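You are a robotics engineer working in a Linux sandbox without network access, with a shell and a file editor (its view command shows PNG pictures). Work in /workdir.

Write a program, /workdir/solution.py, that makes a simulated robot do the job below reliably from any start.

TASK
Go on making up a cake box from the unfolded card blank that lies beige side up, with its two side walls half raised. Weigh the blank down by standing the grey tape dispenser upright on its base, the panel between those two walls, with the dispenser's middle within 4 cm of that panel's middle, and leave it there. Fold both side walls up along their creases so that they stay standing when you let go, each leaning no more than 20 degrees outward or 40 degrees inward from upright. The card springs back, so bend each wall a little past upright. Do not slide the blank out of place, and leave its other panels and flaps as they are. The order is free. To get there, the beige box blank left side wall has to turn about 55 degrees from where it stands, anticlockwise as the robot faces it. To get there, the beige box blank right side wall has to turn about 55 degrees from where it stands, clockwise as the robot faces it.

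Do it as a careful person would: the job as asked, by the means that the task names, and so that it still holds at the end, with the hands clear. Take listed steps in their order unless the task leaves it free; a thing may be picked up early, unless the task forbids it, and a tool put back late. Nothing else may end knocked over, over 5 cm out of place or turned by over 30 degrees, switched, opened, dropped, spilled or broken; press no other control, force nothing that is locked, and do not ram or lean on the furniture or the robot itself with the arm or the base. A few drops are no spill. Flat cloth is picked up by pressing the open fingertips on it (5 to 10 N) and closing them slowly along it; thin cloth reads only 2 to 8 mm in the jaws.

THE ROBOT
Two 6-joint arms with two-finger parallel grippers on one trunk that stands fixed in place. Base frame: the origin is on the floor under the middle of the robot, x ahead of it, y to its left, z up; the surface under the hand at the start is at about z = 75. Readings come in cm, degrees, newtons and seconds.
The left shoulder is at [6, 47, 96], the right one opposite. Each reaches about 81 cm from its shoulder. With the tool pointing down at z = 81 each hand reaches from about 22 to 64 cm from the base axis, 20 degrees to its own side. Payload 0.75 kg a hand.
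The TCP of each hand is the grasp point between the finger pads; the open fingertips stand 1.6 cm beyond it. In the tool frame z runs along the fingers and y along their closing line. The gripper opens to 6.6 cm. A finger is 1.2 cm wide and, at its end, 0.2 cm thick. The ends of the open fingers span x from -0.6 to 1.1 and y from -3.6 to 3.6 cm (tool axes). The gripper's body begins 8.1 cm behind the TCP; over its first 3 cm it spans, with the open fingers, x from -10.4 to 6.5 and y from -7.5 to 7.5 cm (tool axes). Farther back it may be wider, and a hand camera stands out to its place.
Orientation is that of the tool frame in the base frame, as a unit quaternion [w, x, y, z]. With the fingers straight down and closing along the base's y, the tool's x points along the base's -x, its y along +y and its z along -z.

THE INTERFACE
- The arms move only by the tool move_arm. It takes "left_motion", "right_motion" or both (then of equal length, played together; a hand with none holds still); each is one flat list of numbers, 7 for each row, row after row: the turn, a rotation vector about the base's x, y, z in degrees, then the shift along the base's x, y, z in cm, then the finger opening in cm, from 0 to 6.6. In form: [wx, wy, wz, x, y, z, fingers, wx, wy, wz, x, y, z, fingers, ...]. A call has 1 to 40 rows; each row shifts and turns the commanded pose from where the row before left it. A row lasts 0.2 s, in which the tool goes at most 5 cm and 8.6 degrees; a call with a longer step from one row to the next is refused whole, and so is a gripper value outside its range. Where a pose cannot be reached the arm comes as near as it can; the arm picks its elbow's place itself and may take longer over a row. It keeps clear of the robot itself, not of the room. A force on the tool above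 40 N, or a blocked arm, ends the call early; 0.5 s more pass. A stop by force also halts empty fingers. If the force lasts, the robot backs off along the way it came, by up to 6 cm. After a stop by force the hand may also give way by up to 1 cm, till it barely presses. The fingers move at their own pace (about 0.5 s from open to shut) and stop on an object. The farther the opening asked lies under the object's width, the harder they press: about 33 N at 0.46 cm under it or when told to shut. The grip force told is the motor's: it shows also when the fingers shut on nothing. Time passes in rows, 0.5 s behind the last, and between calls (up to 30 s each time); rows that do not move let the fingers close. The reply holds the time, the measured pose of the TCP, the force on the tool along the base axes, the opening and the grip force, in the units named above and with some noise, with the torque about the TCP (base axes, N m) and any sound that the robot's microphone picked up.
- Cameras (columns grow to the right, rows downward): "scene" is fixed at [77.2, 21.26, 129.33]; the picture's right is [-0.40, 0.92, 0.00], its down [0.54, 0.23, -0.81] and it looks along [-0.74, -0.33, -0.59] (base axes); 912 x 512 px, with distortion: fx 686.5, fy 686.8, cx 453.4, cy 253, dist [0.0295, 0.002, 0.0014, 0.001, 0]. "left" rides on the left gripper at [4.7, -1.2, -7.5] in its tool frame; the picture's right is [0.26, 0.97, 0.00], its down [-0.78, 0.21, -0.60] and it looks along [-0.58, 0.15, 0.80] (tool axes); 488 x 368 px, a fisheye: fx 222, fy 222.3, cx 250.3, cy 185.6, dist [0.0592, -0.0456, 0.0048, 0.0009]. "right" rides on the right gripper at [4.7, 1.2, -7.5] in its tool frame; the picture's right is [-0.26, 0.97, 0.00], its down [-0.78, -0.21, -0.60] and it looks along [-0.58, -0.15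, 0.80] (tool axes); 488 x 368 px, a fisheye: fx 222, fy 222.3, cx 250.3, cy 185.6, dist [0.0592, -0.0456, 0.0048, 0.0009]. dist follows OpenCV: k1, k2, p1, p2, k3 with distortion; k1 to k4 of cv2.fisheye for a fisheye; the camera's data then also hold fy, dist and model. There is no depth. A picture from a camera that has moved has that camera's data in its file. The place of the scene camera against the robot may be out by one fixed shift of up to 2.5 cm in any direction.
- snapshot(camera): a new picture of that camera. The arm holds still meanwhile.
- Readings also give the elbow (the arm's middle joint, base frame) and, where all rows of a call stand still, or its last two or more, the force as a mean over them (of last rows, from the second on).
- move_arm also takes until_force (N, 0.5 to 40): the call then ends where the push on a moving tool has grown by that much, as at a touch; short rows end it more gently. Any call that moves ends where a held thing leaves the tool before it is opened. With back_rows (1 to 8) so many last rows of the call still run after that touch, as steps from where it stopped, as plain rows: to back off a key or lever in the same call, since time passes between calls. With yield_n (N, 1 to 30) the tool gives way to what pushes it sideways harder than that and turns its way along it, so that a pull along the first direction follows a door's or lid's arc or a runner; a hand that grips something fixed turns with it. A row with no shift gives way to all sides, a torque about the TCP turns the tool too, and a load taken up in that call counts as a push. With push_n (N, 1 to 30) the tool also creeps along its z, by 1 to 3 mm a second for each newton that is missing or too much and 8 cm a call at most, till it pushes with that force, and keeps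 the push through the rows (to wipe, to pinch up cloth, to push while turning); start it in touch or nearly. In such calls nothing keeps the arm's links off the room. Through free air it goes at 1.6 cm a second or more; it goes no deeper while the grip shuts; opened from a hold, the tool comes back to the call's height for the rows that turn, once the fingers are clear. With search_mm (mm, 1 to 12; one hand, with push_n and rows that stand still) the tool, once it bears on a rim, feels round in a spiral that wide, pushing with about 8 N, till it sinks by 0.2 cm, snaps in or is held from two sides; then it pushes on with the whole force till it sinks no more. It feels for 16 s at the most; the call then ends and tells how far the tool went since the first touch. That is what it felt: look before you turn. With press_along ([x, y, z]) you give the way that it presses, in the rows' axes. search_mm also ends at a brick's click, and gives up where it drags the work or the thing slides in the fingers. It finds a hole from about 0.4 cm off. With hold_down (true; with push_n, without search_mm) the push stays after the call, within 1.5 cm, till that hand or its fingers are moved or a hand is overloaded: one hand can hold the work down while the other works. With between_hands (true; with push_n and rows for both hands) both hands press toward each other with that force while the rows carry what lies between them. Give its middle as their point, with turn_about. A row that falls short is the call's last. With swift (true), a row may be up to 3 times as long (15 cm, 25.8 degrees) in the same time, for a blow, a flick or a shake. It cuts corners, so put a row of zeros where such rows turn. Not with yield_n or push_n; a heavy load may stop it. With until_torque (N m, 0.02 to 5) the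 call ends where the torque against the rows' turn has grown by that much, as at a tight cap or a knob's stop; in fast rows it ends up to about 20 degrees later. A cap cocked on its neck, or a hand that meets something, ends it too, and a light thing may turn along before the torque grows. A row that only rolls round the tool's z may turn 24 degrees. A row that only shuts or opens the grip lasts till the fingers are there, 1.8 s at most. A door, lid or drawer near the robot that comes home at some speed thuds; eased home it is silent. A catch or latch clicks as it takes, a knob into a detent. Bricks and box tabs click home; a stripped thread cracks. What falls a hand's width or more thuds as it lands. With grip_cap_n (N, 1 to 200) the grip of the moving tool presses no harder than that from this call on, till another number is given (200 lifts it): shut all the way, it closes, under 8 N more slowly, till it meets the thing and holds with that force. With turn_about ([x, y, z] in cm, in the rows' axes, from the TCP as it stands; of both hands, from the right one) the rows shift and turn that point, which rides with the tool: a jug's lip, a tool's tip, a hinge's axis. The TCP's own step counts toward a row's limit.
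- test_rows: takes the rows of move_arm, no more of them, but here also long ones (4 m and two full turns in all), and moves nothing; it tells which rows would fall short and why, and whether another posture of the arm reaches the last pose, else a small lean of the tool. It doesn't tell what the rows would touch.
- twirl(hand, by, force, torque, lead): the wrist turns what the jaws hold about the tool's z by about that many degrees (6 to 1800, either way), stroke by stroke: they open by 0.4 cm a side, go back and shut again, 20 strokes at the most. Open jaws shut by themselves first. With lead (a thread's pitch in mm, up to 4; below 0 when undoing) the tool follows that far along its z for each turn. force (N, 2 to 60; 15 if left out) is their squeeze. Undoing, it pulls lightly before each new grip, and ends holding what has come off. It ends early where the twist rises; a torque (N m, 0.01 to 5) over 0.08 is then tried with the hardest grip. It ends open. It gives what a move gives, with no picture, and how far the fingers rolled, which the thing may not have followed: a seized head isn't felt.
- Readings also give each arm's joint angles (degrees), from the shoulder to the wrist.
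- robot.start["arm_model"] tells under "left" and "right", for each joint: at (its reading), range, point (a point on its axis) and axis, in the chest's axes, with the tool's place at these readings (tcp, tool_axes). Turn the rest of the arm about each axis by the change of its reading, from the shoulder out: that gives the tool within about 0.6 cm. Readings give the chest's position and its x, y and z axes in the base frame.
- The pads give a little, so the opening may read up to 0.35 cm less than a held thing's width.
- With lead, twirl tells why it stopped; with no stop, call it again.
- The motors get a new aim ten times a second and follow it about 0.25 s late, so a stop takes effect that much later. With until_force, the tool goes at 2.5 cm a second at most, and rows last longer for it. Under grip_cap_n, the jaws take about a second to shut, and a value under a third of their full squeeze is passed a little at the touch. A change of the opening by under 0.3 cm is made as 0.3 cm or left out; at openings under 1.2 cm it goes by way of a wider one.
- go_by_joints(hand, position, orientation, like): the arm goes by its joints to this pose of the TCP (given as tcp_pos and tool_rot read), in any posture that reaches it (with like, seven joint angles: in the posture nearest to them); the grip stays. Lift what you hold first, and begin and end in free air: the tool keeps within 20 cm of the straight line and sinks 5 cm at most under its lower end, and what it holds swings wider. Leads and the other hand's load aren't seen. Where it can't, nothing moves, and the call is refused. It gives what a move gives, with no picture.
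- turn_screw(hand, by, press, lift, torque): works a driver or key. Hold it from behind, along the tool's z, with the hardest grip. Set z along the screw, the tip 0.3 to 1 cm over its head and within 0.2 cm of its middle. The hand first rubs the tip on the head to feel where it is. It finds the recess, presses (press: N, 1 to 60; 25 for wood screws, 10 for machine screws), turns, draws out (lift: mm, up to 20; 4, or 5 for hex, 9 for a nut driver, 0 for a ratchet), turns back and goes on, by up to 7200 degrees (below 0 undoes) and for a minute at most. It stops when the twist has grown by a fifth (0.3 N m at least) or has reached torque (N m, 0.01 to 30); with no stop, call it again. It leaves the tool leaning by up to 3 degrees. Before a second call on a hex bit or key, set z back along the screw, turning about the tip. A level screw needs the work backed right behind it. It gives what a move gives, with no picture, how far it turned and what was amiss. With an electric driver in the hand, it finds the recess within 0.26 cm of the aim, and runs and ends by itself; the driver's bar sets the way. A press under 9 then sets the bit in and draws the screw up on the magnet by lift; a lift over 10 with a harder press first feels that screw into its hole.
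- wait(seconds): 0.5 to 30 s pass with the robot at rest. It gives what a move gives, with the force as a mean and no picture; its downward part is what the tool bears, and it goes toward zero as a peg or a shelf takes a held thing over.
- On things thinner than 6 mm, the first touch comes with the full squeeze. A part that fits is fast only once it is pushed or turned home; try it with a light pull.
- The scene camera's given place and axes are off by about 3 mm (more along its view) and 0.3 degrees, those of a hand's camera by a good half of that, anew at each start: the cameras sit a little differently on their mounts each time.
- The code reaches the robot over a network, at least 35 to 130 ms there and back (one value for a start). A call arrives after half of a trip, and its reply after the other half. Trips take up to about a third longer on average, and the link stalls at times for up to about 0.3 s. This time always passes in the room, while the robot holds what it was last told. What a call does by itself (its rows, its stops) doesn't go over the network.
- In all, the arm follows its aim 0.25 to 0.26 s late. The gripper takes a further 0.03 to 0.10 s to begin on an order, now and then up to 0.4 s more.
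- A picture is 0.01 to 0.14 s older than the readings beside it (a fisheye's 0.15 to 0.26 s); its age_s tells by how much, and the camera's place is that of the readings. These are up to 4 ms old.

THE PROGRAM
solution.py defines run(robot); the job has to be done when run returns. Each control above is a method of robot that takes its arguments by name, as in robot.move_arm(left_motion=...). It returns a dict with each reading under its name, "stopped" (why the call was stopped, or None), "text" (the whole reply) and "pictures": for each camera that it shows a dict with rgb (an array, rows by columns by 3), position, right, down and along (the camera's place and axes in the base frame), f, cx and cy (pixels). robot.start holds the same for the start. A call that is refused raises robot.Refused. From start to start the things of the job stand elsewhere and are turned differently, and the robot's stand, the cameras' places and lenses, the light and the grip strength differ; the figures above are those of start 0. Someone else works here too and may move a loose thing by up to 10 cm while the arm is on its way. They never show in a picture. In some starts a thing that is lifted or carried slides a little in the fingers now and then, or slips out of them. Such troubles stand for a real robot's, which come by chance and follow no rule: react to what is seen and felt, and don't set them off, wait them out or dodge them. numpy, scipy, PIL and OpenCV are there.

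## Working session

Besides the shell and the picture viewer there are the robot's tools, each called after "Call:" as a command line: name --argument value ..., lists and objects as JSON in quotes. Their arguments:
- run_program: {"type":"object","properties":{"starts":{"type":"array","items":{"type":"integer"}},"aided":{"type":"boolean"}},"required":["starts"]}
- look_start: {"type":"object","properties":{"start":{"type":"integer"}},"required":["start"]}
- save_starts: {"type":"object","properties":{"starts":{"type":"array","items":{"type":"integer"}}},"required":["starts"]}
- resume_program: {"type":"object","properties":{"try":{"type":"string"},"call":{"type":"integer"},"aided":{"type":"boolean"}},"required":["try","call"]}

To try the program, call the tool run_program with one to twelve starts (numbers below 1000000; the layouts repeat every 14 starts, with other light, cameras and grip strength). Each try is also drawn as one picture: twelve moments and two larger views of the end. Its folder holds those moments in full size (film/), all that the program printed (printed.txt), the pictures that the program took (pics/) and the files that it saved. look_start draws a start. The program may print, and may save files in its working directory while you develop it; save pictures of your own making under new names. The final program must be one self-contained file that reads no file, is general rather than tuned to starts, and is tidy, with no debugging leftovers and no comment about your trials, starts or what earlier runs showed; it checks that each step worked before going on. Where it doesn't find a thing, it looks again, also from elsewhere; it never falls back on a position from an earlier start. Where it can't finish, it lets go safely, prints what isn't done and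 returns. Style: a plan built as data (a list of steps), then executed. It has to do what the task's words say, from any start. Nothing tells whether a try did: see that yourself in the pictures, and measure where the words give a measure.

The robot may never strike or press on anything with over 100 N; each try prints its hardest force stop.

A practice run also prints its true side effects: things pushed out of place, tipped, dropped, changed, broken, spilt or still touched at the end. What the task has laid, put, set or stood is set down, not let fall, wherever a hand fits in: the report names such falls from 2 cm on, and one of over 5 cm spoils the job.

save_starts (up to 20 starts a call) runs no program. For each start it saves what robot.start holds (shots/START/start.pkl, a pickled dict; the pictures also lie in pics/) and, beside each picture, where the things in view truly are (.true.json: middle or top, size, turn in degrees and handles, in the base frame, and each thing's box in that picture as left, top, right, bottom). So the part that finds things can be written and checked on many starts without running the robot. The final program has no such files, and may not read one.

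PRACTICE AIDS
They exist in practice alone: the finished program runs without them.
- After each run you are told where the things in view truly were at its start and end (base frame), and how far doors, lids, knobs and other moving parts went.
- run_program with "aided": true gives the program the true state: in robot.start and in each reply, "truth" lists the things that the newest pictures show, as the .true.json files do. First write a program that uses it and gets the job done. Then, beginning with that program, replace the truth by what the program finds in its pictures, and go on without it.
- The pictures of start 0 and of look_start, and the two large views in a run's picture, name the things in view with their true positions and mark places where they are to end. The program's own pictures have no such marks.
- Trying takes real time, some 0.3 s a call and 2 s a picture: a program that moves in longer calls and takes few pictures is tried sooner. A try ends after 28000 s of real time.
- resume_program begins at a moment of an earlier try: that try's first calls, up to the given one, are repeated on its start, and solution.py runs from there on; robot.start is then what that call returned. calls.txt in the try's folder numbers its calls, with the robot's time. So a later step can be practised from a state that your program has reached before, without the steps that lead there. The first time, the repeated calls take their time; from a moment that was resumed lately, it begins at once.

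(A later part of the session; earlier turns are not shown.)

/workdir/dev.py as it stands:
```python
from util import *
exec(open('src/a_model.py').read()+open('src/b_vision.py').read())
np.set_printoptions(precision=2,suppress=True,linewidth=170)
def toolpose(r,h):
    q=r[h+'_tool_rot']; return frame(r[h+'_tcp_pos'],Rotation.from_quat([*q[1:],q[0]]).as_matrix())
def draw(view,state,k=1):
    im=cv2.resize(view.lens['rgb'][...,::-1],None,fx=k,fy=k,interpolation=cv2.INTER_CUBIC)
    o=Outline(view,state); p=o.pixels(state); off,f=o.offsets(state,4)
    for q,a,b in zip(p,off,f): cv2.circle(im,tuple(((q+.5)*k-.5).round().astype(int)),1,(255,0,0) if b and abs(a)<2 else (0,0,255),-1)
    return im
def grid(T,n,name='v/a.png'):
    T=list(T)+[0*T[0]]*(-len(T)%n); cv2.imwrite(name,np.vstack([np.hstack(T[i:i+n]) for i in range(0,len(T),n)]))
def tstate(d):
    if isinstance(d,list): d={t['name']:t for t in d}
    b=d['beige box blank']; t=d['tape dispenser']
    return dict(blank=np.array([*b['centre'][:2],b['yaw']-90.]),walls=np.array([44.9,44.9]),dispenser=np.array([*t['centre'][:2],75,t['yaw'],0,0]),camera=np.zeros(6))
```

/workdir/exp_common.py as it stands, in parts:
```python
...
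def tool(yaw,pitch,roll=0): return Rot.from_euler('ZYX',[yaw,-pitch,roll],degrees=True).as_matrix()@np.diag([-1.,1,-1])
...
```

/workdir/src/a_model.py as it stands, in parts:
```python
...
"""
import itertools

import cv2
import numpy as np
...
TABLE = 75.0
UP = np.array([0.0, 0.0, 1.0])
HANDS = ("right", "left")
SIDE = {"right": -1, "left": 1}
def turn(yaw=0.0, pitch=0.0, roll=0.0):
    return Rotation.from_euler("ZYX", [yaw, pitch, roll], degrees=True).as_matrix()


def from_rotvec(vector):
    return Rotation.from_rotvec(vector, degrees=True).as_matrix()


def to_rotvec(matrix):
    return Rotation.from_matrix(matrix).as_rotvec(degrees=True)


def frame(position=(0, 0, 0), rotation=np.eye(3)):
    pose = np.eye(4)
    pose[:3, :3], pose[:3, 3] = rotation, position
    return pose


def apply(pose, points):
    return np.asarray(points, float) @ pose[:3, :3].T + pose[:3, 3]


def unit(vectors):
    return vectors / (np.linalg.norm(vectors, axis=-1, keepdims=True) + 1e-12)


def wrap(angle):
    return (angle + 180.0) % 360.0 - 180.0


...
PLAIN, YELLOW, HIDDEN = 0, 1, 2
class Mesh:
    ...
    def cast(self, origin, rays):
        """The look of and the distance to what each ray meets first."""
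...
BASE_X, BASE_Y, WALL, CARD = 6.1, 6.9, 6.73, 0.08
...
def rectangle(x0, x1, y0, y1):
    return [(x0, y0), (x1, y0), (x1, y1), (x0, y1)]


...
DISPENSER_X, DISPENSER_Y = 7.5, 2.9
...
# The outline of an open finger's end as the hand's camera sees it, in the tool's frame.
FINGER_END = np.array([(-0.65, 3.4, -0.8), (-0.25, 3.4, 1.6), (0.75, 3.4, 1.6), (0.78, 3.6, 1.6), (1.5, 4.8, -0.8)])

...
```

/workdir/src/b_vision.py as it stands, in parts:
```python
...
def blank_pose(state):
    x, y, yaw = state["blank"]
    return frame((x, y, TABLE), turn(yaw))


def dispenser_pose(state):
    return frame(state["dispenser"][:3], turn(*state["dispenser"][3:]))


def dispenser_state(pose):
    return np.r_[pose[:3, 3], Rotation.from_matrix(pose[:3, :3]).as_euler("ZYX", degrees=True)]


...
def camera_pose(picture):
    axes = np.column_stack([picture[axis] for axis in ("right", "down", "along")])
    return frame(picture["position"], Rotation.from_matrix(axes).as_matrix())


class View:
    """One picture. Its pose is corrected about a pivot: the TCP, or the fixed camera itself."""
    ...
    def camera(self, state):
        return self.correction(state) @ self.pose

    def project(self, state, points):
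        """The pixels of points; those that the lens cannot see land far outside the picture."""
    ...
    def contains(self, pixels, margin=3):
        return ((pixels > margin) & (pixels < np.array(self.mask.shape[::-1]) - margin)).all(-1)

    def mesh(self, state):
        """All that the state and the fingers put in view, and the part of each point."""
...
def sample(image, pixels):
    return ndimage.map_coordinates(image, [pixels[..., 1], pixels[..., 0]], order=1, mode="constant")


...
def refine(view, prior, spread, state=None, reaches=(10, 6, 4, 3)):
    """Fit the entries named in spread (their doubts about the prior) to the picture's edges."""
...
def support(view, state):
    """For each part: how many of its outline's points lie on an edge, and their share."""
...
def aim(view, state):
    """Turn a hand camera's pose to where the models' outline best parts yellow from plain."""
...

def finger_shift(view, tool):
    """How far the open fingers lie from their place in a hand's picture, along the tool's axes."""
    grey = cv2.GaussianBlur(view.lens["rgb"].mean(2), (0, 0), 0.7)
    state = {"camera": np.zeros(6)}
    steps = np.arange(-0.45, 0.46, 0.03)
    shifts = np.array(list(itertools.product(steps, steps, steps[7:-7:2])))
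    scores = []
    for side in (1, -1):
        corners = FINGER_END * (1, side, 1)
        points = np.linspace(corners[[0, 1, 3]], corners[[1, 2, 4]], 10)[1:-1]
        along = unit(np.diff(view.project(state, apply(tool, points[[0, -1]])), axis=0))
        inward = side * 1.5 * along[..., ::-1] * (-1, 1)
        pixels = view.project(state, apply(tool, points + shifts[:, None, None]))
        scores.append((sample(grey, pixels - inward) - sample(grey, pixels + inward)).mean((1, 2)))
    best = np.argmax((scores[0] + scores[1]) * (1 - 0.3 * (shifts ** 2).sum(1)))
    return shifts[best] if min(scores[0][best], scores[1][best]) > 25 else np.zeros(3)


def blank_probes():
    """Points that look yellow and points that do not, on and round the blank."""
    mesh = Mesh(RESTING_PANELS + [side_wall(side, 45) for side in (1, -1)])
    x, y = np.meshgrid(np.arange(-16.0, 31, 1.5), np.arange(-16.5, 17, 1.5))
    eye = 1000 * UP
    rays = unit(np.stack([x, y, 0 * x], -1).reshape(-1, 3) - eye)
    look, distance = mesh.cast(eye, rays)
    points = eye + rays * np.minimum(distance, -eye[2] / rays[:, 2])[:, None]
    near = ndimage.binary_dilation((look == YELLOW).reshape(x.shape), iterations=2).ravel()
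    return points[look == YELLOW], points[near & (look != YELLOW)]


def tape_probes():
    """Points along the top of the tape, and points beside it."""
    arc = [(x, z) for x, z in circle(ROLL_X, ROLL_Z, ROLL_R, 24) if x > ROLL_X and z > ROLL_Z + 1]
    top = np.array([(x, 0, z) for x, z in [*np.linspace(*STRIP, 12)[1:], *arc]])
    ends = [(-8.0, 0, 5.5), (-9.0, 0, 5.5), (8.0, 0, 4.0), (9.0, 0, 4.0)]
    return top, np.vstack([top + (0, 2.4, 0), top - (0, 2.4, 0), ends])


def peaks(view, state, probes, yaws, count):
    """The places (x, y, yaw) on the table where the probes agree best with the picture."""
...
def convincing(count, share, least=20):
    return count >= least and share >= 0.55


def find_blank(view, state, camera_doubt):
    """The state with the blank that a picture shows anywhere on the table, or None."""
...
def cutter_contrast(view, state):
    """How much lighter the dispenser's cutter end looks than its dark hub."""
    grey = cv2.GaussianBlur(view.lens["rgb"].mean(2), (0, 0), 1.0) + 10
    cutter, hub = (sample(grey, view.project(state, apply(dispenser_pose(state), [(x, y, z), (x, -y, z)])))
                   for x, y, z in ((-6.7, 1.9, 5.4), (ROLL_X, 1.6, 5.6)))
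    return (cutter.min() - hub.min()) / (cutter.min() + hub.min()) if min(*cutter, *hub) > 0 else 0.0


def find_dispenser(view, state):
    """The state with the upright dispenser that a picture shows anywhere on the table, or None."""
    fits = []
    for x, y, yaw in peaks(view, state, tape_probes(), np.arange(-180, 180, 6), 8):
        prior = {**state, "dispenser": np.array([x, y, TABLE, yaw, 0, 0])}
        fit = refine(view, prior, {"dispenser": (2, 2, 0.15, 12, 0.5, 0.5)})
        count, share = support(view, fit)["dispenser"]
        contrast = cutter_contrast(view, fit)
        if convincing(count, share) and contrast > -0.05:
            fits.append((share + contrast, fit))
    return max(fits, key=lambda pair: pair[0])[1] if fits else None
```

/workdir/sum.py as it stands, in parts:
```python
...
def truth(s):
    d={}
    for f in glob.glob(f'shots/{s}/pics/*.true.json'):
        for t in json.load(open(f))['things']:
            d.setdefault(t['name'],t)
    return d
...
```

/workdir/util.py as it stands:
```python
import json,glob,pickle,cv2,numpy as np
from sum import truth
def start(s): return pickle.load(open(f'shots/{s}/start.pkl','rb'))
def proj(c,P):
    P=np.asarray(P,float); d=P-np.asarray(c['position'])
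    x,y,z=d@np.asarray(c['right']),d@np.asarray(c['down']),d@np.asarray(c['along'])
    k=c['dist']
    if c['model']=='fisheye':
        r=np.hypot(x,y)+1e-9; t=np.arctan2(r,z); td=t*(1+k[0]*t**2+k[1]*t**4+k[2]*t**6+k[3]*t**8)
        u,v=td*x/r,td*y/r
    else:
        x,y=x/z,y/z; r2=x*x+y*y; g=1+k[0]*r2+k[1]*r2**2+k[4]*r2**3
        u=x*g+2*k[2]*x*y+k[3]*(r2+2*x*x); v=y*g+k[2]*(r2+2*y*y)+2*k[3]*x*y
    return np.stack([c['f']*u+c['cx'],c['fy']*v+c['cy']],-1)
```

View /workdir/v/a.png

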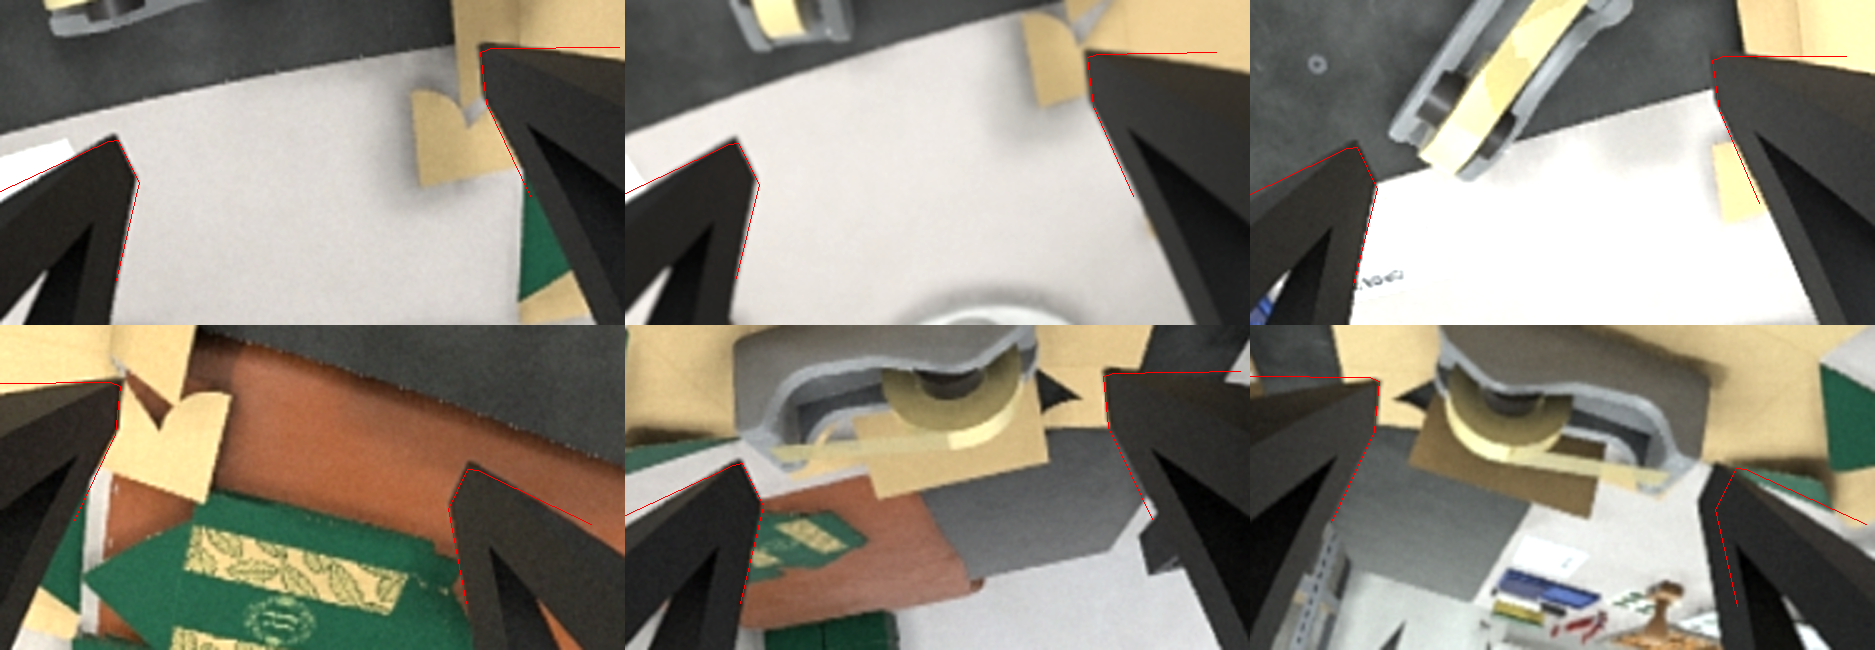

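```bash
cd /workdir; python3 - <<'E'
s=open('src/a_model.py').read()
s=s.replace("(-0.65, 3.4, -0.8)","(-0.58, 3.4, -0.8)").replace("(0.78, 3.6, 1.6), (1.5, 4.8, -0.8)","(0.8, 3.6, 1.6), (1.38, 4.8, -0.8)").replace("import itertools\n","import itertools\nfrom collections import namedtuple\n")
open('src/a_model.py','w').write(s)
s=open('src/b_vision.py').read()
a=s.index("def finger_shift"); b=s.index("def blank_probes")
s=s[:a]+'''def finger_shift(view, tool):
    """How far the open fingers lie from their place in a hand's picture (tool axes), or None."""
    state = {"camera": np.zeros(6)}
    axes = tool[:3, :3].T @ view.pose[:3, :3]
    grid = np.array(list(itertools.product(np.linspace(-1, 1, 15), repeat=3))) * (0.6, 0.6, 1.1) @ axes.T
    shift = np.zeros(3)
    for size, blur in ((1.0, 1.3), (0.2, 0.7)):
        grey = cv2.GaussianBlur(view.lens["rgb"].mean(2), (0, 0), blur)
        shifts, scores = shift + size * grid, []
        for side in (1, -1):
            corners = FINGER_END * (1, side, 1)
            points = np.linspace(corners[[0, 1, 3]], corners[[1, 2, 4]], 10)[1:-1]
            along = unit(np.diff(view.project(state, apply(tool, points[[0, -1]])), axis=0))
            inward = side * 1.5 * along[..., ::-1] * (-1, 1)
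            pixels = view.project(state, apply(tool, points + shifts[:, None, None]))
            scores.append((sample(grey, pixels - inward) - sample(grey, pixels + inward)).mean((1, 2)))
        best = np.argmax(np.sum(scores, axis=0))
        shift = shifts[best]
    return shift if np.min(scores, axis=0)[best] > 15 else None


'''+s[b:]
a=s.index("def find_dispenser")
s=s[:a]+'''def find_dispenser(view, state):
    """The state with the upright dispenser that a picture shows anywhere on the table, or None."""
    places = peaks(view, state, tape_probes(), np.arange(-180, 180, 6), 8)
    best, best_score = None, 0.0
    for skew in (0, 12, -12):
        for x, y, yaw in places:
            prior = {**state, "dispenser": np.array([x, y, TABLE, yaw + skew, 0, 0])}
            fit = refine(view, prior, {"dispenser": (2, 2, 0.15, 12, 0.5, 0.5)}, reaches=(14, 10, 6, 4, 3))
            count, share = support(view, fit)["dispenser"]
            contrast = cutter_contrast(view, fit)
            if convincing(count, share) and contrast > -0.05 and share + contrast > best_score:
                best, best_score = fit, share + contrast
        if best_score > 1.0:
            break
    return best


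def find_wall(view, state, hand):
    """The state with the wall on that hand's side at the angle that explains the picture best."""
    side, angles = SIDE[hand], np.arange(5.0, 160, 5)
    x, radius, angle = np.meshgrid(np.linspace(-5.6, 5.6, 12), (3.0, 5.0, 6.3), np.radians(angles))
    swept = np.stack([x, side * (BASE_Y + radius * np.cos(angle)), radius * np.sin(angle)], -1)
    points = apply(blank_pose(state), swept.reshape(-1, 3))
    eye, pixels = view.camera(state)[:3, 3], view.project(state, points)
    evidence = (sample(view.mask, pixels) - 0.5) * view.contains(pixels)
    trials = [{**state, "walls": np.where(np.array(HANDS) == hand, angle, state["walls"])} for angle in angles]
    return max(trials, key=lambda trial: evidence @ (view.mesh(trial)[0].cast(eye, unit(points - eye))[0] == YELLOW))


'''
open('src/b_vision.py','w').write(s)
E
cat > src/c_arm.py <<'E'
# ---------------------------------------------------------------- arms and cameras

OPEN, SHUT = 6.6, 0.0
FINGERTIP = np.array([-0.25, 0.0, 1.6])  # the leading edge of the fingertips, in the tool's frame
TRAVEL_Z = TABLE + 14.0
JOINTS = [0, 1, 3, 4, 5, 6]
SLACK = np.array([0.45, 1.9, 1.0, 0.5, 0.6, 0.1])  # the command a joint's friction takes up on reversing
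PLATFORM_X, PLATFORM_Z = 18.0, 85.0  # the edge of the robot's own platform, with a margin
HAND_CORNERS = [(6.5, -2.5, -7.5), (6.5, 2.5, -7.5), (3, -7.5, -8), (3, 7.5, -8), (-3, -7.5, -8), (-3, 7.5, -8),
                (-10.4, -3, -8), (-10.4, 3, -8)]


class Trouble(Exception):
    """A step did not work out."""


def tool_pose(position, yaw, lean=0.0):
    """The fingers point down and, by the lean, along the heading yaw; they close across it."""
    return frame(position, turn(yaw, -lean) @ np.diag([-1.0, 1.0, -1.0]))


def heading(pose):
    return np.degrees(np.arctan2(-pose[0, 1], pose[1, 1]))


def raised(pose, height):
    return frame(height * UP) @ pose


def way(start, end):
    """The rotation vector and the shift from one pose to another."""
    return np.r_[to_rotvec(end[:3, :3] @ start[:3, :3].T), end[:3, 3] - start[:3, 3]]


def stepped(pose, step):
    return frame(pose[:3, 3] + step[3:], from_rotvec(step[:3]) @ pose[:3, :3])


class SceneCamera:
    doubt = (0.3, 0.3, 0.3, 0.01, 0.01, 1.5)

    def __init__(self, robot):
        self.robot, self.error = robot, np.zeros(6)

    def view(self):
        return View(self.robot.snapshot(camera="scene")["pictures"]["scene"])


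class Arm:
    """One arm with its camera, driven in true poses rather than in those the joints read."""

    doubt = (3.0, 3.0, 3.0, 0.5, 0.5, 0.5)

    def __init__(self, robot, hand):
        self.robot, self.hand, self.reply, self.opening = robot, hand, robot.start, OPEN
        self.error = np.zeros(6)  # the way from the read pose to the true one
        self.read = self.command = self.read_pose()
        self.mount = np.linalg.inv(self.read) @ camera_pose(robot.start["pictures"][hand])
        self.mount_error = np.zeros(3)
        self.senses = np.zeros(6)  # the way each joint last turned
        self.model = robot.start["arm_model"][hand]
        self.pivots = np.add(self.model["point"], robot.start["chest position"])
        chain = np.vstack([np.array(self.model["point"])[[1, 3, 5]], self.model["tcp"]])
        self.upper, self.fore, self.length = np.linalg.norm(np.diff(chain, axis=0), axis=1)

    def reading(self, name):
        return np.array(self.reply[f"{self.hand}_{name}"])

    def read_pose(self):
        return frame(self.reading("tcp_pos"), Rotation.from_quat(np.roll(self.reading("tool_rot"), -1)).as_matrix())

    @property
    def pose(self):
        return stepped(self.read, self.error)

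    @property
    def holding(self):
        return self.opening == SHUT and abs(self.reading("gripper_width") - 2 * DISPENSER_Y) < 0.5

    def view(self):
        picture = self.robot.snapshot(camera=self.hand)["pictures"][self.hand]
        self.read = camera_pose(picture) @ np.linalg.inv(self.mount)
        picture = {**picture, "position": picture["position"] - self.read[:3, :3] @ self.mount_error}
        return View(picture, self.read, float(self.reading("gripper_width")))

    def wrist(self, pose):
        return pose[:3, 3] - self.length * pose[:3, 2] - self.pivots[1]

    def reaches(self, pose):
        """Whether a pose is clear of full stretch, the wrist's limits and the robot's platform."""
        read = stepped(pose, -self.error)
        wrist = self.wrist(read)
        span = np.linalg.norm(wrist)
        if not 22 < span < self.upper + self.fore - 2.5:
            return False
        sideways = unit(np.cross(UP, wrist))
        droop = np.degrees(np.arccos((span ** 2 + self.fore ** 2 - self.upper ** 2) / (2 * span * self.fore)))
        forearm = from_rotvec(droop * sideways) @ unit(wrist)
        hinge = unit(np.cross(forearm, read[:3, 2]))
        cosines = np.clip([hinge @ sideways, forearm @ read[:3, 2], hinge @ read[:3, 1]], -1, 1)
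        roll, bend, twist = np.degrees(np.arccos(cosines))
        x, _, z = apply(pose, HAND_CORNERS).T
        return roll < 85 and 17 < bend < 105 and twist < 160 and ((x > PLATFORM_X) | (z > PLATFORM_Z)).all()

    def swing(self, start, end):
        """Poses from start to end that turn the way round which the wrist allows."""
        bearings = [np.degrees(np.arctan2(*self.wrist(pose)[1::-1])) for pose in (start, end)]
        first, last = (bearing + wrap(heading(pose) - bearing) for pose, bearing in zip((start, end), bearings))
        spin = np.r_[(last - first) * UP, 0, 0, 0]
        rest = way(start, stepped(end, -spin))
        shares = np.linspace(0, 1, 3 + int(abs(last - first) / 20))[1:]
        return [stepped(stepped(start, share * rest), share * spin) for share in shares]

    def jacobian(self):
        moved, columns = np.eye(4), []
        turned = self.reading("joint angles") - self.model["at"]
        for i in JOINTS:
            axis, pivot = moved[:3, :3] @ self.model["axis"][i], apply(moved, self.pivots[i])
            columns.append(np.r_[axis, np.radians(np.cross(axis, self.read[:3, 3] - pivot))])
            moved = frame(pivot, from_rotvec(turned[i] * axis)) @ frame(-pivot) @ moved
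        return np.column_stack(columns)

    def drive(self, commands, speed=3.5, rest=1):
        """Run through commanded poses at speed cm a row."""
        steps = []
        for start, end in zip([self.command] + commands, commands):
            step = way(start, end)
            n = int(max(np.linalg.norm(step[:3]) / 7.5, np.linalg.norm(step[3:]) / speed)) + 1
            steps += [step / n] * n
        steps += [np.zeros(6)] * rest
        for first in range(0, len(steps), 40):
            rows = [float(value) for step in steps[first:first + 40] for value in (*step, self.opening)]
            before = self.reading("joint angles")
            self.reply = self.robot.move_arm(**{self.hand + "_motion": rows})
            self.read = self.read_pose()
            turned = (self.reading("joint angles") - before)[JOINTS]
            self.senses = np.where(np.abs(turned) > 0.5, np.sign(turned), self.senses)
            if self.reply["stopped"]:
                self.command = self.read
                raise Trouble(f"the {self.hand} arm was stopped: {self.reply['stopped']}")
            for step in steps[first:first + 40]:
                self.command = stepped(self.command, step)

    def move(self, poses, speed=3.5):
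        self.drive([stepped(pose, -self.error) for pose in poses], speed)

    def nudge(self, poses, speed=1.2):
        """A short, exact move: by the way that is left, taking up the slack of joints that reverse."""
        jacobian, commands = self.jacobian(), [self.command]
        for start, end in zip([self.pose] + poses, poses):
            turns = np.linalg.lstsq(jacobian, way(start, end), rcond=0.01)[0]
            senses = np.where(np.abs(turns) > 0.05 + 0.15 * SLACK, np.sign(turns), self.senses)
            commands.append(stepped(commands[-1], jacobian @ (SLACK * (senses - self.senses) / 2)))
            commands.append(stepped(commands[-1], way(start, end)))
            self.senses = senses
        self.drive(commands[1:], speed)

    def grip(self, opening):
        self.opening = opening
        self.drive([], rest=4)

    def rise(self):
        if self.pose[2, 3] < TRAVEL_Z - 2:
            self.nudge([raised(self.pose, TRAVEL_Z - self.pose[2, 3])], speed=1.8)

    def travel(self, pose):
        """Take the empty hand to a pose, upright and above everything on the table."""
        self.rise()
        step = way(self.pose, pose)
        if np.linalg.norm(step[:3]) < 25 and np.linalg.norm(step[3:5]) < 3:
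            self.move([pose])
            return
        start, end = (tool_pose((*p[:2, 3], max(p[2, 3], TRAVEL_Z + 1)), heading(p)) for p in (self.pose, pose))
        start, end = (self.drawn_in(p) for p in (start, end))
        self.move([start] + self.swing(start, end) + [raised(pose, max(0, TRAVEL_Z - pose[2, 3])), pose])

    def drawn_in(self, pose):
        """The pose, brought as much nearer to the shoulder as an easy reach asks."""
        out = self.wrist(pose) * (1, 1, 0)
        return frame(-unit(out) * max(0, np.linalg.norm(out) - 50)) @ pose

    def park(self):
        pose = tool_pose((36, 44 * SIDE[self.hand], TABLE + 22), -30 * SIDE[self.hand])
        if np.linalg.norm(way(self.pose, pose)[3:]) > 4:
            self.travel(pose)


E
cat > src/d_job.py <<'E'
# ---------------------------------------------------------------- planning the dispenser's way

GRASP_Z = 2.6
HIGH_CARRY, LOW_CARRY = 9.0, 4.5
SEAT_X = 2.0  # the dispenser is longer than the base: it overhangs the flat back wall, not the raised front wall
LEANS = (0, 12, 20, 27, 33)

Transfer = namedtuple("Transfer", "cost arm grasp target")


def carry_height(blank, source, target):
    """High where the dispenser may pass over a wall of the blank, else low."""
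    across = [(np.linalg.inv(blank) @ pose)[1, 3] for pose in (source, target)]
    clear = across[0] * across[1] > 0 and min(np.abs(across)) > BASE_Y + WALL + DISPENSER_X + 0.5
    return LOW_CARRY if clear else HIGH_CARRY


def best_transfer(arms, blank, source, targets):
    """The easiest single pick and place from source to one of the targets (pose, cost), or None."""
    options = []
    for arm, end, lean in itertools.product(arms, (0, 180), LEANS):
        grasp = tool_pose(GRASP_Z * UP, end, lean)
        if not (arm.reaches(source @ grasp) and arm.reaches(raised(source @ grasp, HIGH_CARRY))):
            continue
        for target, cost in targets:
            if arm.reaches(target @ grasp):
                height = carry_height(blank, source, target)
                path = arm.swing(raised(source @ grasp, height), raised(target @ grasp, height))
                if all(map(arm.reaches, path)):
                    options.append(Transfer(100 + cost + 0.08 * lean ** 2 + 2 * len(path), arm, grasp, target))
    return min(options, key=lambda option: option.cost, default=None)


def plan_transfers(arms, blank, source):
    """One transfer onto the base, or two by way of a spot beside the blank where no arm spans the way."""
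    seats = [(blank @ frame((SEAT_X, 0, CARD), turn(end + skew)), 3 * abs(skew))
             for end in (0, 180) for skew in (0, -7, 7)]
    direct = best_transfer(arms, blank, source, seats)
    if direct:
        return [direct]
    routes = []
    side = np.sign((np.linalg.inv(blank) @ source)[1, 3])
    for x, y, yaw in itertools.product((-10, -5, 0), (23, 27), range(0, 360, 20)):
        spot = blank @ frame((x, side * y, 0), turn(yaw))
        second = best_transfer(arms, blank, spot, seats) if spot[0, 3] > PLATFORM_X + 8 else None
        first = second and best_transfer(arms, blank, source, [(spot, 0)])
        if first:
            routes.append([first, second])
    if not routes:
        raise Trouble("no arm can take the dispenser to the base")
    return min(routes, key=lambda route: sum(transfer.cost for transfer in route))


# ---------------------------------------------------------------- the job

SPRING_BACK = 17.0
WALL_AIM, WALL_LEAST, WALL_MOST = 96.0, 80.0, 122.0
PUSH_RADIUS, PUSH_LEAN = 5.0, 35.0
STANDING = (0.3, 0.3, 0.05, 1.5, 0.3, 0.3)  # doubt about the pose of a dispenser that stands where it was seen


class Job:
    def __init__(self, robot):
        self.scene = SceneCamera(robot)
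        self.arms = {hand: Arm(robot, hand) for hand in HANDS}
        self.state = {"walls": np.array([45.0, 45.0])}
        self.home = None  # where the blank lay at first
        self.source = self.in_hand = None  # of the held dispenser: where it stood, and its pose in the tool's frame

    # ---- looking

    def viewpoints(self):
        """Cameras to search with, one after another, each brought into place."""
        yield self.scene
        for arm in self.arms.values():
            arm.park()
        yield self.scene
        for hand, arm in self.arms.items():
            for x, y, yaw in ((34, 30, 20), (34, 15, 30), (42, 20, 80), (32, 3, 50)):
                arm.travel(tool_pose((x, SIDE[hand] * y, TABLE + 22), -SIDE[hand] * yaw, -10))
                yield arm
            arm.park()

    def survey(self):
        """Find the blank and the dispenser anew, wherever they are."""
        found = {"walls": self.state["walls"]}
        for eye in self.viewpoints():
            view, state = eye.view(), {**found, "camera": eye.error}
            if "blank" not in found:
                state = find_blank(view, state, eye.doubt) or state
            elif eye is not self.scene:
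                fit = refine(view, state, {"camera": eye.doubt}, aim(view, state))
                state = fit if convincing(*support(view, fit)["blank"]) else state
            if "dispenser" not in found:
                state = find_dispenser(view, state) or state
            eye.error = state.pop("camera")
            found = state
            if "blank" in found and "dispenser" in found:
                self.state = found
                return
        raise Trouble("the " + ("dispenser" if "blank" in found else "blank") + " is nowhere to be seen")

    def look(self, arm, part):
        """Measure where a hand truly is, from a picture that has to show that part where it is thought to be."""
        view, prior = arm.view(), {**self.state, "camera": arm.error}
        spread = {"camera": arm.doubt, "dispenser": STANDING}
        fits = [refine(view, prior, spread, start) for start in (prior, aim(view, prior))]
        fit = max(fits, key=lambda fit: sum(count for count, _ in support(view, fit).values()))
        if not convincing(*support(view, fit)[part]):
            raise Trouble(f"the {part} is not where it was seen")
        self.adopt(arm, fit)
        return view

    def adopt(self, arm, fit):
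        arm.error = fit["camera"]
        self.state = {key: fit[key] for key in self.state}

    def beside_blank(self, hand, out, height, lean=0.0):
        """A tool pose that faces the wall on a hand's side, so far out from its crease and so high."""
        return blank_pose(self.state) @ tool_pose((0, SIDE[hand] * (BASE_Y + out), height), -90 * SIDE[hand], lean)

    def calibrate(self, hand):
        """With the fingers seen against the blank, measure the camera's mount and the blank's place."""
        arm = self.arms[hand]
        for out in (8, 10, 6.5):
            arm.travel(self.beside_blank(hand, out, 15, lean=10))
            shift = finger_shift(arm.view(), arm.read)
            if shift is not None:
                arm.mount_error = arm.mount_error + shift
                break
        view, prior = arm.view(), {"blank": self.state["blank"], "walls": self.state["walls"], "camera": arm.error}
        fit = find_blank(view, prior, arm.doubt)
        if fit is None or np.linalg.norm(fit["blank"][:2] - prior["blank"][:2]) > 5:
            raise Trouble("the blank is not where it was seen")
        doubt = 1.5 if self.home is None else 0.5
        fit = refine(view, prior, {"blank": (doubt, doubt, 0.3), "camera": arm.doubt}, fit)
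        correction = blank_pose(fit) @ np.linalg.inv(blank_pose(prior))
        self.scene.error[3:5] += fit["blank"][:2] - prior["blank"][:2]
        self.adopt(arm, {**fit, "dispenser": dispenser_state(correction @ dispenser_pose(self.state))})
        self.home = fit["blank"]

    # ---- the dispenser

    def seated(self):
        """Whether the dispenser stands in the middle of the base and leaves the walls room to bend."""
        pose = np.linalg.inv(blank_pose(self.state)) @ dispenser_pose(self.state)
        corners = apply(pose, [(x, y, 0) for x, y in rectangle(-DISPENSER_X, DISPENSER_X, -DISPENSER_Y, DISPENSER_Y)])
        return np.linalg.norm(pose[:2, 3]) < 3.6 and pose[0, 3] > 0.3 and np.abs(corners[:, 1]).max() < BASE_Y - 1.2

    def weigh_down(self):
        for _ in range(5):
            if self.seated():
                return
            transfer = plan_transfers(self.arms.values(), blank_pose(self.state), dispenser_pose(self.state))[0]
            for arm in self.arms.values():
                if arm is not transfer.arm:
                    arm.park()
            self.pick_up(transfer.arm, transfer.grasp)
            self.carry(transfer.arm, transfer.target)
            self.set_down(transfer.arm, transfer.target)
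            self.look(transfer.arm, "dispenser")
        if not self.seated():
            raise Trouble("the dispenser does not stand in the middle of the base")

    def pick_up(self, arm, grasp):
        def above(height):
            return raised(dispenser_pose(self.state) @ grasp, height)

        def lined_up(height):
            step = way(arm.pose, above(height))
            along, across, up = np.abs(step[3:] @ dispenser_pose(self.state)[:3, :3])
            return across < 0.15 and along < 0.5 and up < 0.7 and np.linalg.norm(step[:3]) < 2.5

        arm.travel(above(9.0))
        self.look(arm, "dispenser")
        for height in (6.5, 4.5, 4.5, 4.5, 4.5, 4.5):
            arm.nudge([above(height)])
            self.look(arm, "dispenser")
            if lined_up(4.5):
                break
        else:
            raise Trouble("the fingers do not line up with the dispenser")
        for height in (1.8, 0.0):
            arm.nudge([above(height)], speed=0.8)
            if arm.pose[2, 3] - above(height)[2, 3] > 0.8:
                raise Trouble("a finger came down on the dispenser")
        self.source = dispenser_pose(self.state)
        self.in_hand = np.linalg.inv(arm.pose) @ self.source
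        arm.grip(SHUT)
        if not arm.holding:
            raise Trouble("the fingers did not close on the dispenser's body")

    def check_hold(self, arm):
        """Measure how the dispenser sits in the fingers, and the hand's place if the blank shows past it."""
        if not arm.holding:
            raise Trouble("the dispenser has left the fingers")
        view = arm.view()
        prior = {**self.state, "dispenser": dispenser_state(arm.pose @ self.in_hand), "camera": arm.error}
        fit = refine(view, prior, {"camera": (2, 2, 2, 0.4, 0.4, 0.4), "dispenser": (0.7, 0.7, 0.7, 3, 5, 3)},
                     reaches=(20, 14, 10, 6, 4))
        self.adopt(arm, fit)
        self.in_hand = np.linalg.inv(arm.pose) @ dispenser_pose(fit)

    def holding_at(self, target, height):
        return raised(target @ np.linalg.inv(self.in_hand), height)

    def carry(self, arm, target):
        here = arm.pose @ self.in_hand
        height = carry_height(blank_pose(self.state), here, target)
        start = self.holding_at(frame((*here[:2, 3], TABLE), turn(dispenser_state(here)[3])), height)
        arm.nudge([raised(start, -1.0)], speed=1.5)
        if not arm.holding:
            raise Trouble("the dispenser has left the fingers")
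        arm.move([start] + arm.swing(start, self.holding_at(target, height)), speed=2.5)

    def set_down(self, arm, target):
        for height in (3.0, 1.0):
            self.check_hold(arm)
            arm.nudge([self.holding_at(target, height)])
        self.touch_down(arm)
        self.state["dispenser"] = dispenser_state(arm.pose @ self.in_hand) * (1, 1, 0, 1, 0, 0) + (0, 0, target[2, 3], 0, 0, 0)
        arm.grip(OPEN)
        arm.nudge([raised(arm.pose, 3.5)], speed=0.8)
        arm.rise()

    def touch_down(self, arm):
        """Lower the dispenser until the hand no longer follows, so that the table bears it."""
        stalls = 0
        for _ in range(16):
            before = arm.pose[2, 3]
            arm.drive([raised(arm.command, -0.35)], rest=0)
            stalls = stalls + 1 if before - arm.pose[2, 3] < 0.15 else 0
            if stalls >= 2 and (arm.pose @ self.in_hand)[2, 3] < TABLE + 1.2:
                return
            if stalls >= 6:
                break
        raise Trouble("the dispenser does not come down on the table")

    # ---- the walls

    def measure_wall(self, hand):
        arm = self.arms[hand]
        arm.travel(self.beside_blank(hand, 9, 14, lean=20))
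        view = self.look(arm, "blank")
        prior = find_wall(view, {**self.state, "camera": arm.error}, hand)
        own = np.array(HANDS) == hand
        self.adopt(arm, refine(view, prior, {"camera": arm.doubt, "walls": np.where(own, 5, 0.01)}, reaches=(6, 4, 3)))
        return self.state["walls"][own][0]

    def push_wall(self, hand, angle, bend):
        """Slip the fingertips under a wall, sweep it round its crease to bend, and let it spring back."""
        def tips(out, height):
            return self.beside_blank(hand, out, height, PUSH_LEAN) @ frame(-FINGERTIP)

        def arc(first, last):
            turns = np.radians(np.linspace(first, last, 2 + int(abs(last - first) / 12)))
            return [tips(PUSH_RADIUS * np.cos(t), PUSH_RADIUS * np.sin(t)) for t in turns[1:]]

        arm = self.arms[hand]
        entry = np.clip(angle - 14, 9, 60)
        out, height = PUSH_RADIUS * np.cos(np.radians(entry)), PUSH_RADIUS * np.sin(np.radians(entry))
        arm.move([tips(8.5, 7)])
        self.look(arm, "blank")
        arm.nudge([tips(8.2, height)])
        arm.nudge([tips(out, height)])
        arm.nudge(arc(entry, 80), speed=0.7)
        arm.nudge(arc(80, bend), speed=0.7)
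        self.state["walls"][HANDS.index(hand)] = bend - SPRING_BACK
        arm.nudge(arc(bend, 70) + [tips(7, 6)], speed=1.0)

    def fold(self, hand):
        if not self.seated():
            raise Trouble("the blank is not weighed down")
        angle, bend = self.measure_wall(hand), WALL_AIM + SPRING_BACK
        for _ in range(3):
            if angle >= WALL_LEAST:
                break
            self.push_wall(hand, angle, bend)
            angle, bend = self.measure_wall(hand), bend + 7
        if not WALL_LEAST <= angle <= WALL_MOST:
            raise Trouble(f"the wall stands at {angle:.0f} degrees from flat")

    # ---- ending and recovering

    def confirm(self):
        for arm in self.arms.values():
            arm.park()
        self.survey()
        if not self.seated():
            raise Trouble("the dispenser does not stand in the middle of the base")
        if np.linalg.norm(self.state["blank"][:2] - self.home[:2]) > 3:
            raise Trouble("the blank no longer lies where it lay")

    def let_go(self):
        """Put a held dispenser back where it stood, open the hands and lift them clear."""
        for arm in self.arms.values():
            if arm.holding:
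                self.carry(arm, self.source)
                self.set_down(arm, self.source)
            if arm.opening != OPEN:
                arm.grip(OPEN)
            arm.rise()


Step = namedtuple("Step", "name action arguments tries")

PLAN = [
    Step("find the blank and the dispenser", Job.survey, (), 1),
    Step("calibrate the left hand", Job.calibrate, ("left",), 3),
    Step("calibrate the right hand", Job.calibrate, ("right",), 3),
    Step("stand the dispenser on the base", Job.weigh_down, (), 8),
    Step("fold up the side wall on the robot's right", Job.fold, ("right",), 3),
    Step("fold up the side wall on the robot's left", Job.fold, ("left",), 3),
    Step("check the result with the hands clear", Job.confirm, (), 1),
]


def carry_out(job, step, troubles):
    """Try a step; before each further try, let go and look at the table afresh."""
    for attempt in range(step.tries):
        try:
            if attempt:
                job.let_go()
                job.survey()
            step.action(job, *step.arguments)
            return True
        except troubles as trouble:
            print(f"{step.name}: {trouble}")
    return False


def run(robot):
    job, troubles = Job(robot), (Trouble, robot.Refused)
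    for index, step in enumerate(PLAN):
        if not carry_out(job, step, troubles):
            carry_out(job, Step("let go", Job.let_go, (), 1), troubles)
            print("Not done:", "; ".join(left.name for left in PLAN[index:]))
            return
    print("Done: the dispenser stands on the base and both side walls are up.")
E
cat > src/z_log.py <<'E'


import pickle as _pk
np.set_printoptions(precision=2,suppress=True,linewidth=200)
_O=open('out.txt','w')
def _P(*a): print(len(_R.log)-1,*a,file=_O,flush=True)
class _Rec:
    def __init__(s,r): s._r=r; s.start=r.start; s.Refused=r.Refused; s.log=[('start',{},r.start)]
    def __getattr__(s,n):
        def f(**k):
            x=getattr(s._r,n)(**k); s.log.append((n,k,x))
            if n=='move_arm':
                h='left' if 'left_motion' in k else 'right'
                _P('   mv',h[0],x['clock'],x[h+'_tcp_pos'],'F',x[h+'_contact_force'],'w',x[h+'_gripper_width'],x['stopped'] or '',[l for l in x['text'].split('\n') if 'sound' in l or 'heard' in l] or '')
            for t in x.get('truth',[]) if n=='snapshot' else []:
                if t['name']=='tape dispenser': _P('   true',t['centre'],t['yaw'],t['tilt'])
            return x
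        return f
def _hook(n):
    f=getattr(Job,n)
    def g(s,*a):
        if n in('pick_up','carry','set_down','push_wall'): _P(n,a if n=='push_wall' else (a[0].hand,dispenser_state(a[1])))
        pre=_pk.dumps((s.state,{h:(x.error,x.mount_error) for h,x in s.arms.items()},s.in_hand,s.scene.error))
        try: r=f(s,*a)
        finally: _S.append((len(_R.log)-1,n,_pk.loads(pre)))
        if n=='look': _P(' look',a[0].hand[0],a[0].error,[(c,round(float(b),2)) for c,b in support(r,{**s.state,'camera':a[0].error}).values()],'rel',(np.linalg.inv(dispenser_pose(s.state))@a[0].pose)[:3,3])
        if n=='check_hold': _P(' hold',a[0].error,s.state['dispenser'],'tcp in disp',np.linalg.inv(s.in_hand)[:3,3],np.linalg.inv(s.in_hand)[:3,2])
        if n=='survey': _P('survey',s.state)
        if n=='measure_wall': _P('wall',a,round(r,1))
        if n=='touch_down': _P('touch',dispenser_state(a[0].pose@s.in_hand))
        if n=='calibrate': _P('cal',a,s.arms[a[0]].mount_error,s.arms[a[0]].error,s.state['blank'])
        return r
    setattr(Job,n,g)
    PLAN[:]=[p._replace(action=g) if p.action is f else p for p in PLAN]
for _n in 'pick_up carry set_down push_wall look check_hold survey measure_wall touch_down calibrate'.split(): _hook(_n)
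_run=run; _S=[]
def run(robot):
    global _R
    _R=_Rec(robot)
    try: _run(_R)
    finally: _pk.dump(_R.log,open('log.pkl','wb')); _pk.dump(_S,open('states.pkl','wb'))
E
cat > build.sh <<'E'
cd /workdir; cat src/a_model.py src/b_vision.py src/c_arm.py src/d_job.py > clean.py
if [ "$1" = final ]; then cp clean.py solution.py; else cat clean.py src/z_log.py > solution.py; fi
E
sed -i "s|^exec(.*|exec(''.join(open('src/'+f+'.py').read() for f in('a_model','b_vision','c_arm','d_job')))|" dev.py; sh build.sh
cat > t7.py <<'E'
from dev import *
import time,types
for s in range(14):
    rb=types.SimpleNamespace(start=start(s)); A=[Arm(rb,h) for h in HANDS]; st=tstate(truth(s)); t=time.time()
    p=plan_transfers(A,blank_pose(st),dispenser_pose(st))
    print(s,[(x.arm.hand,round(x.cost),'lean',round(np.degrees(np.arccos(-x.grasp[2,2]))),'end',round(heading(x.grasp)),dispenser_state(x.target)[[0,1,3]],'span',round(np.linalg.norm(x.arm.wrist(x.target@x.grasp)))) for x in p],round(time.time()-t,1))
E
python3 t7.py
```

```text
0 [('right', 106, 'lean', 0, 'end', 0, array([ 28.4, -13.9, -40. ]), 'span', 40), ('left', 166, 'lean', 27, 'end', 0, array([35.4,  9.1,  0. ]), 'span', 43)] 0.4
1 [('right', 104, 'lean', 0, 'end', 0, array([ 28.1,  -4.9, 180. ]), 'span', 48), ('left', 104, 'lean', 0, 'end', 0, array([ 40.1,  18.1, 180. ]), 'span', 45)] 2.2
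2 [('right', 110, 'lean', 0, 'end', 0, array([ 28.9, -13.7, 140. ]), 'span', 40), ('left', 166, 'lean', 27, 'end', 180, array([ 40.9,   9.3, 180. ]), 'span', 46)] 0.3
3 [('left', 195, 'lean', 33, 'end', 0, array([40.1, 12.2,  0. ]), 'span', 42)] 0.0Traceback (most recent call last):
  File "/workdir/t7.py", line 5, in <module>
    p=plan_transfers(A,blank_pose(st),dispenser_pose(st))
  File "<string>", line 722, in plan_transfers
dev.Trouble: no arm can take the dispenser to the base
```

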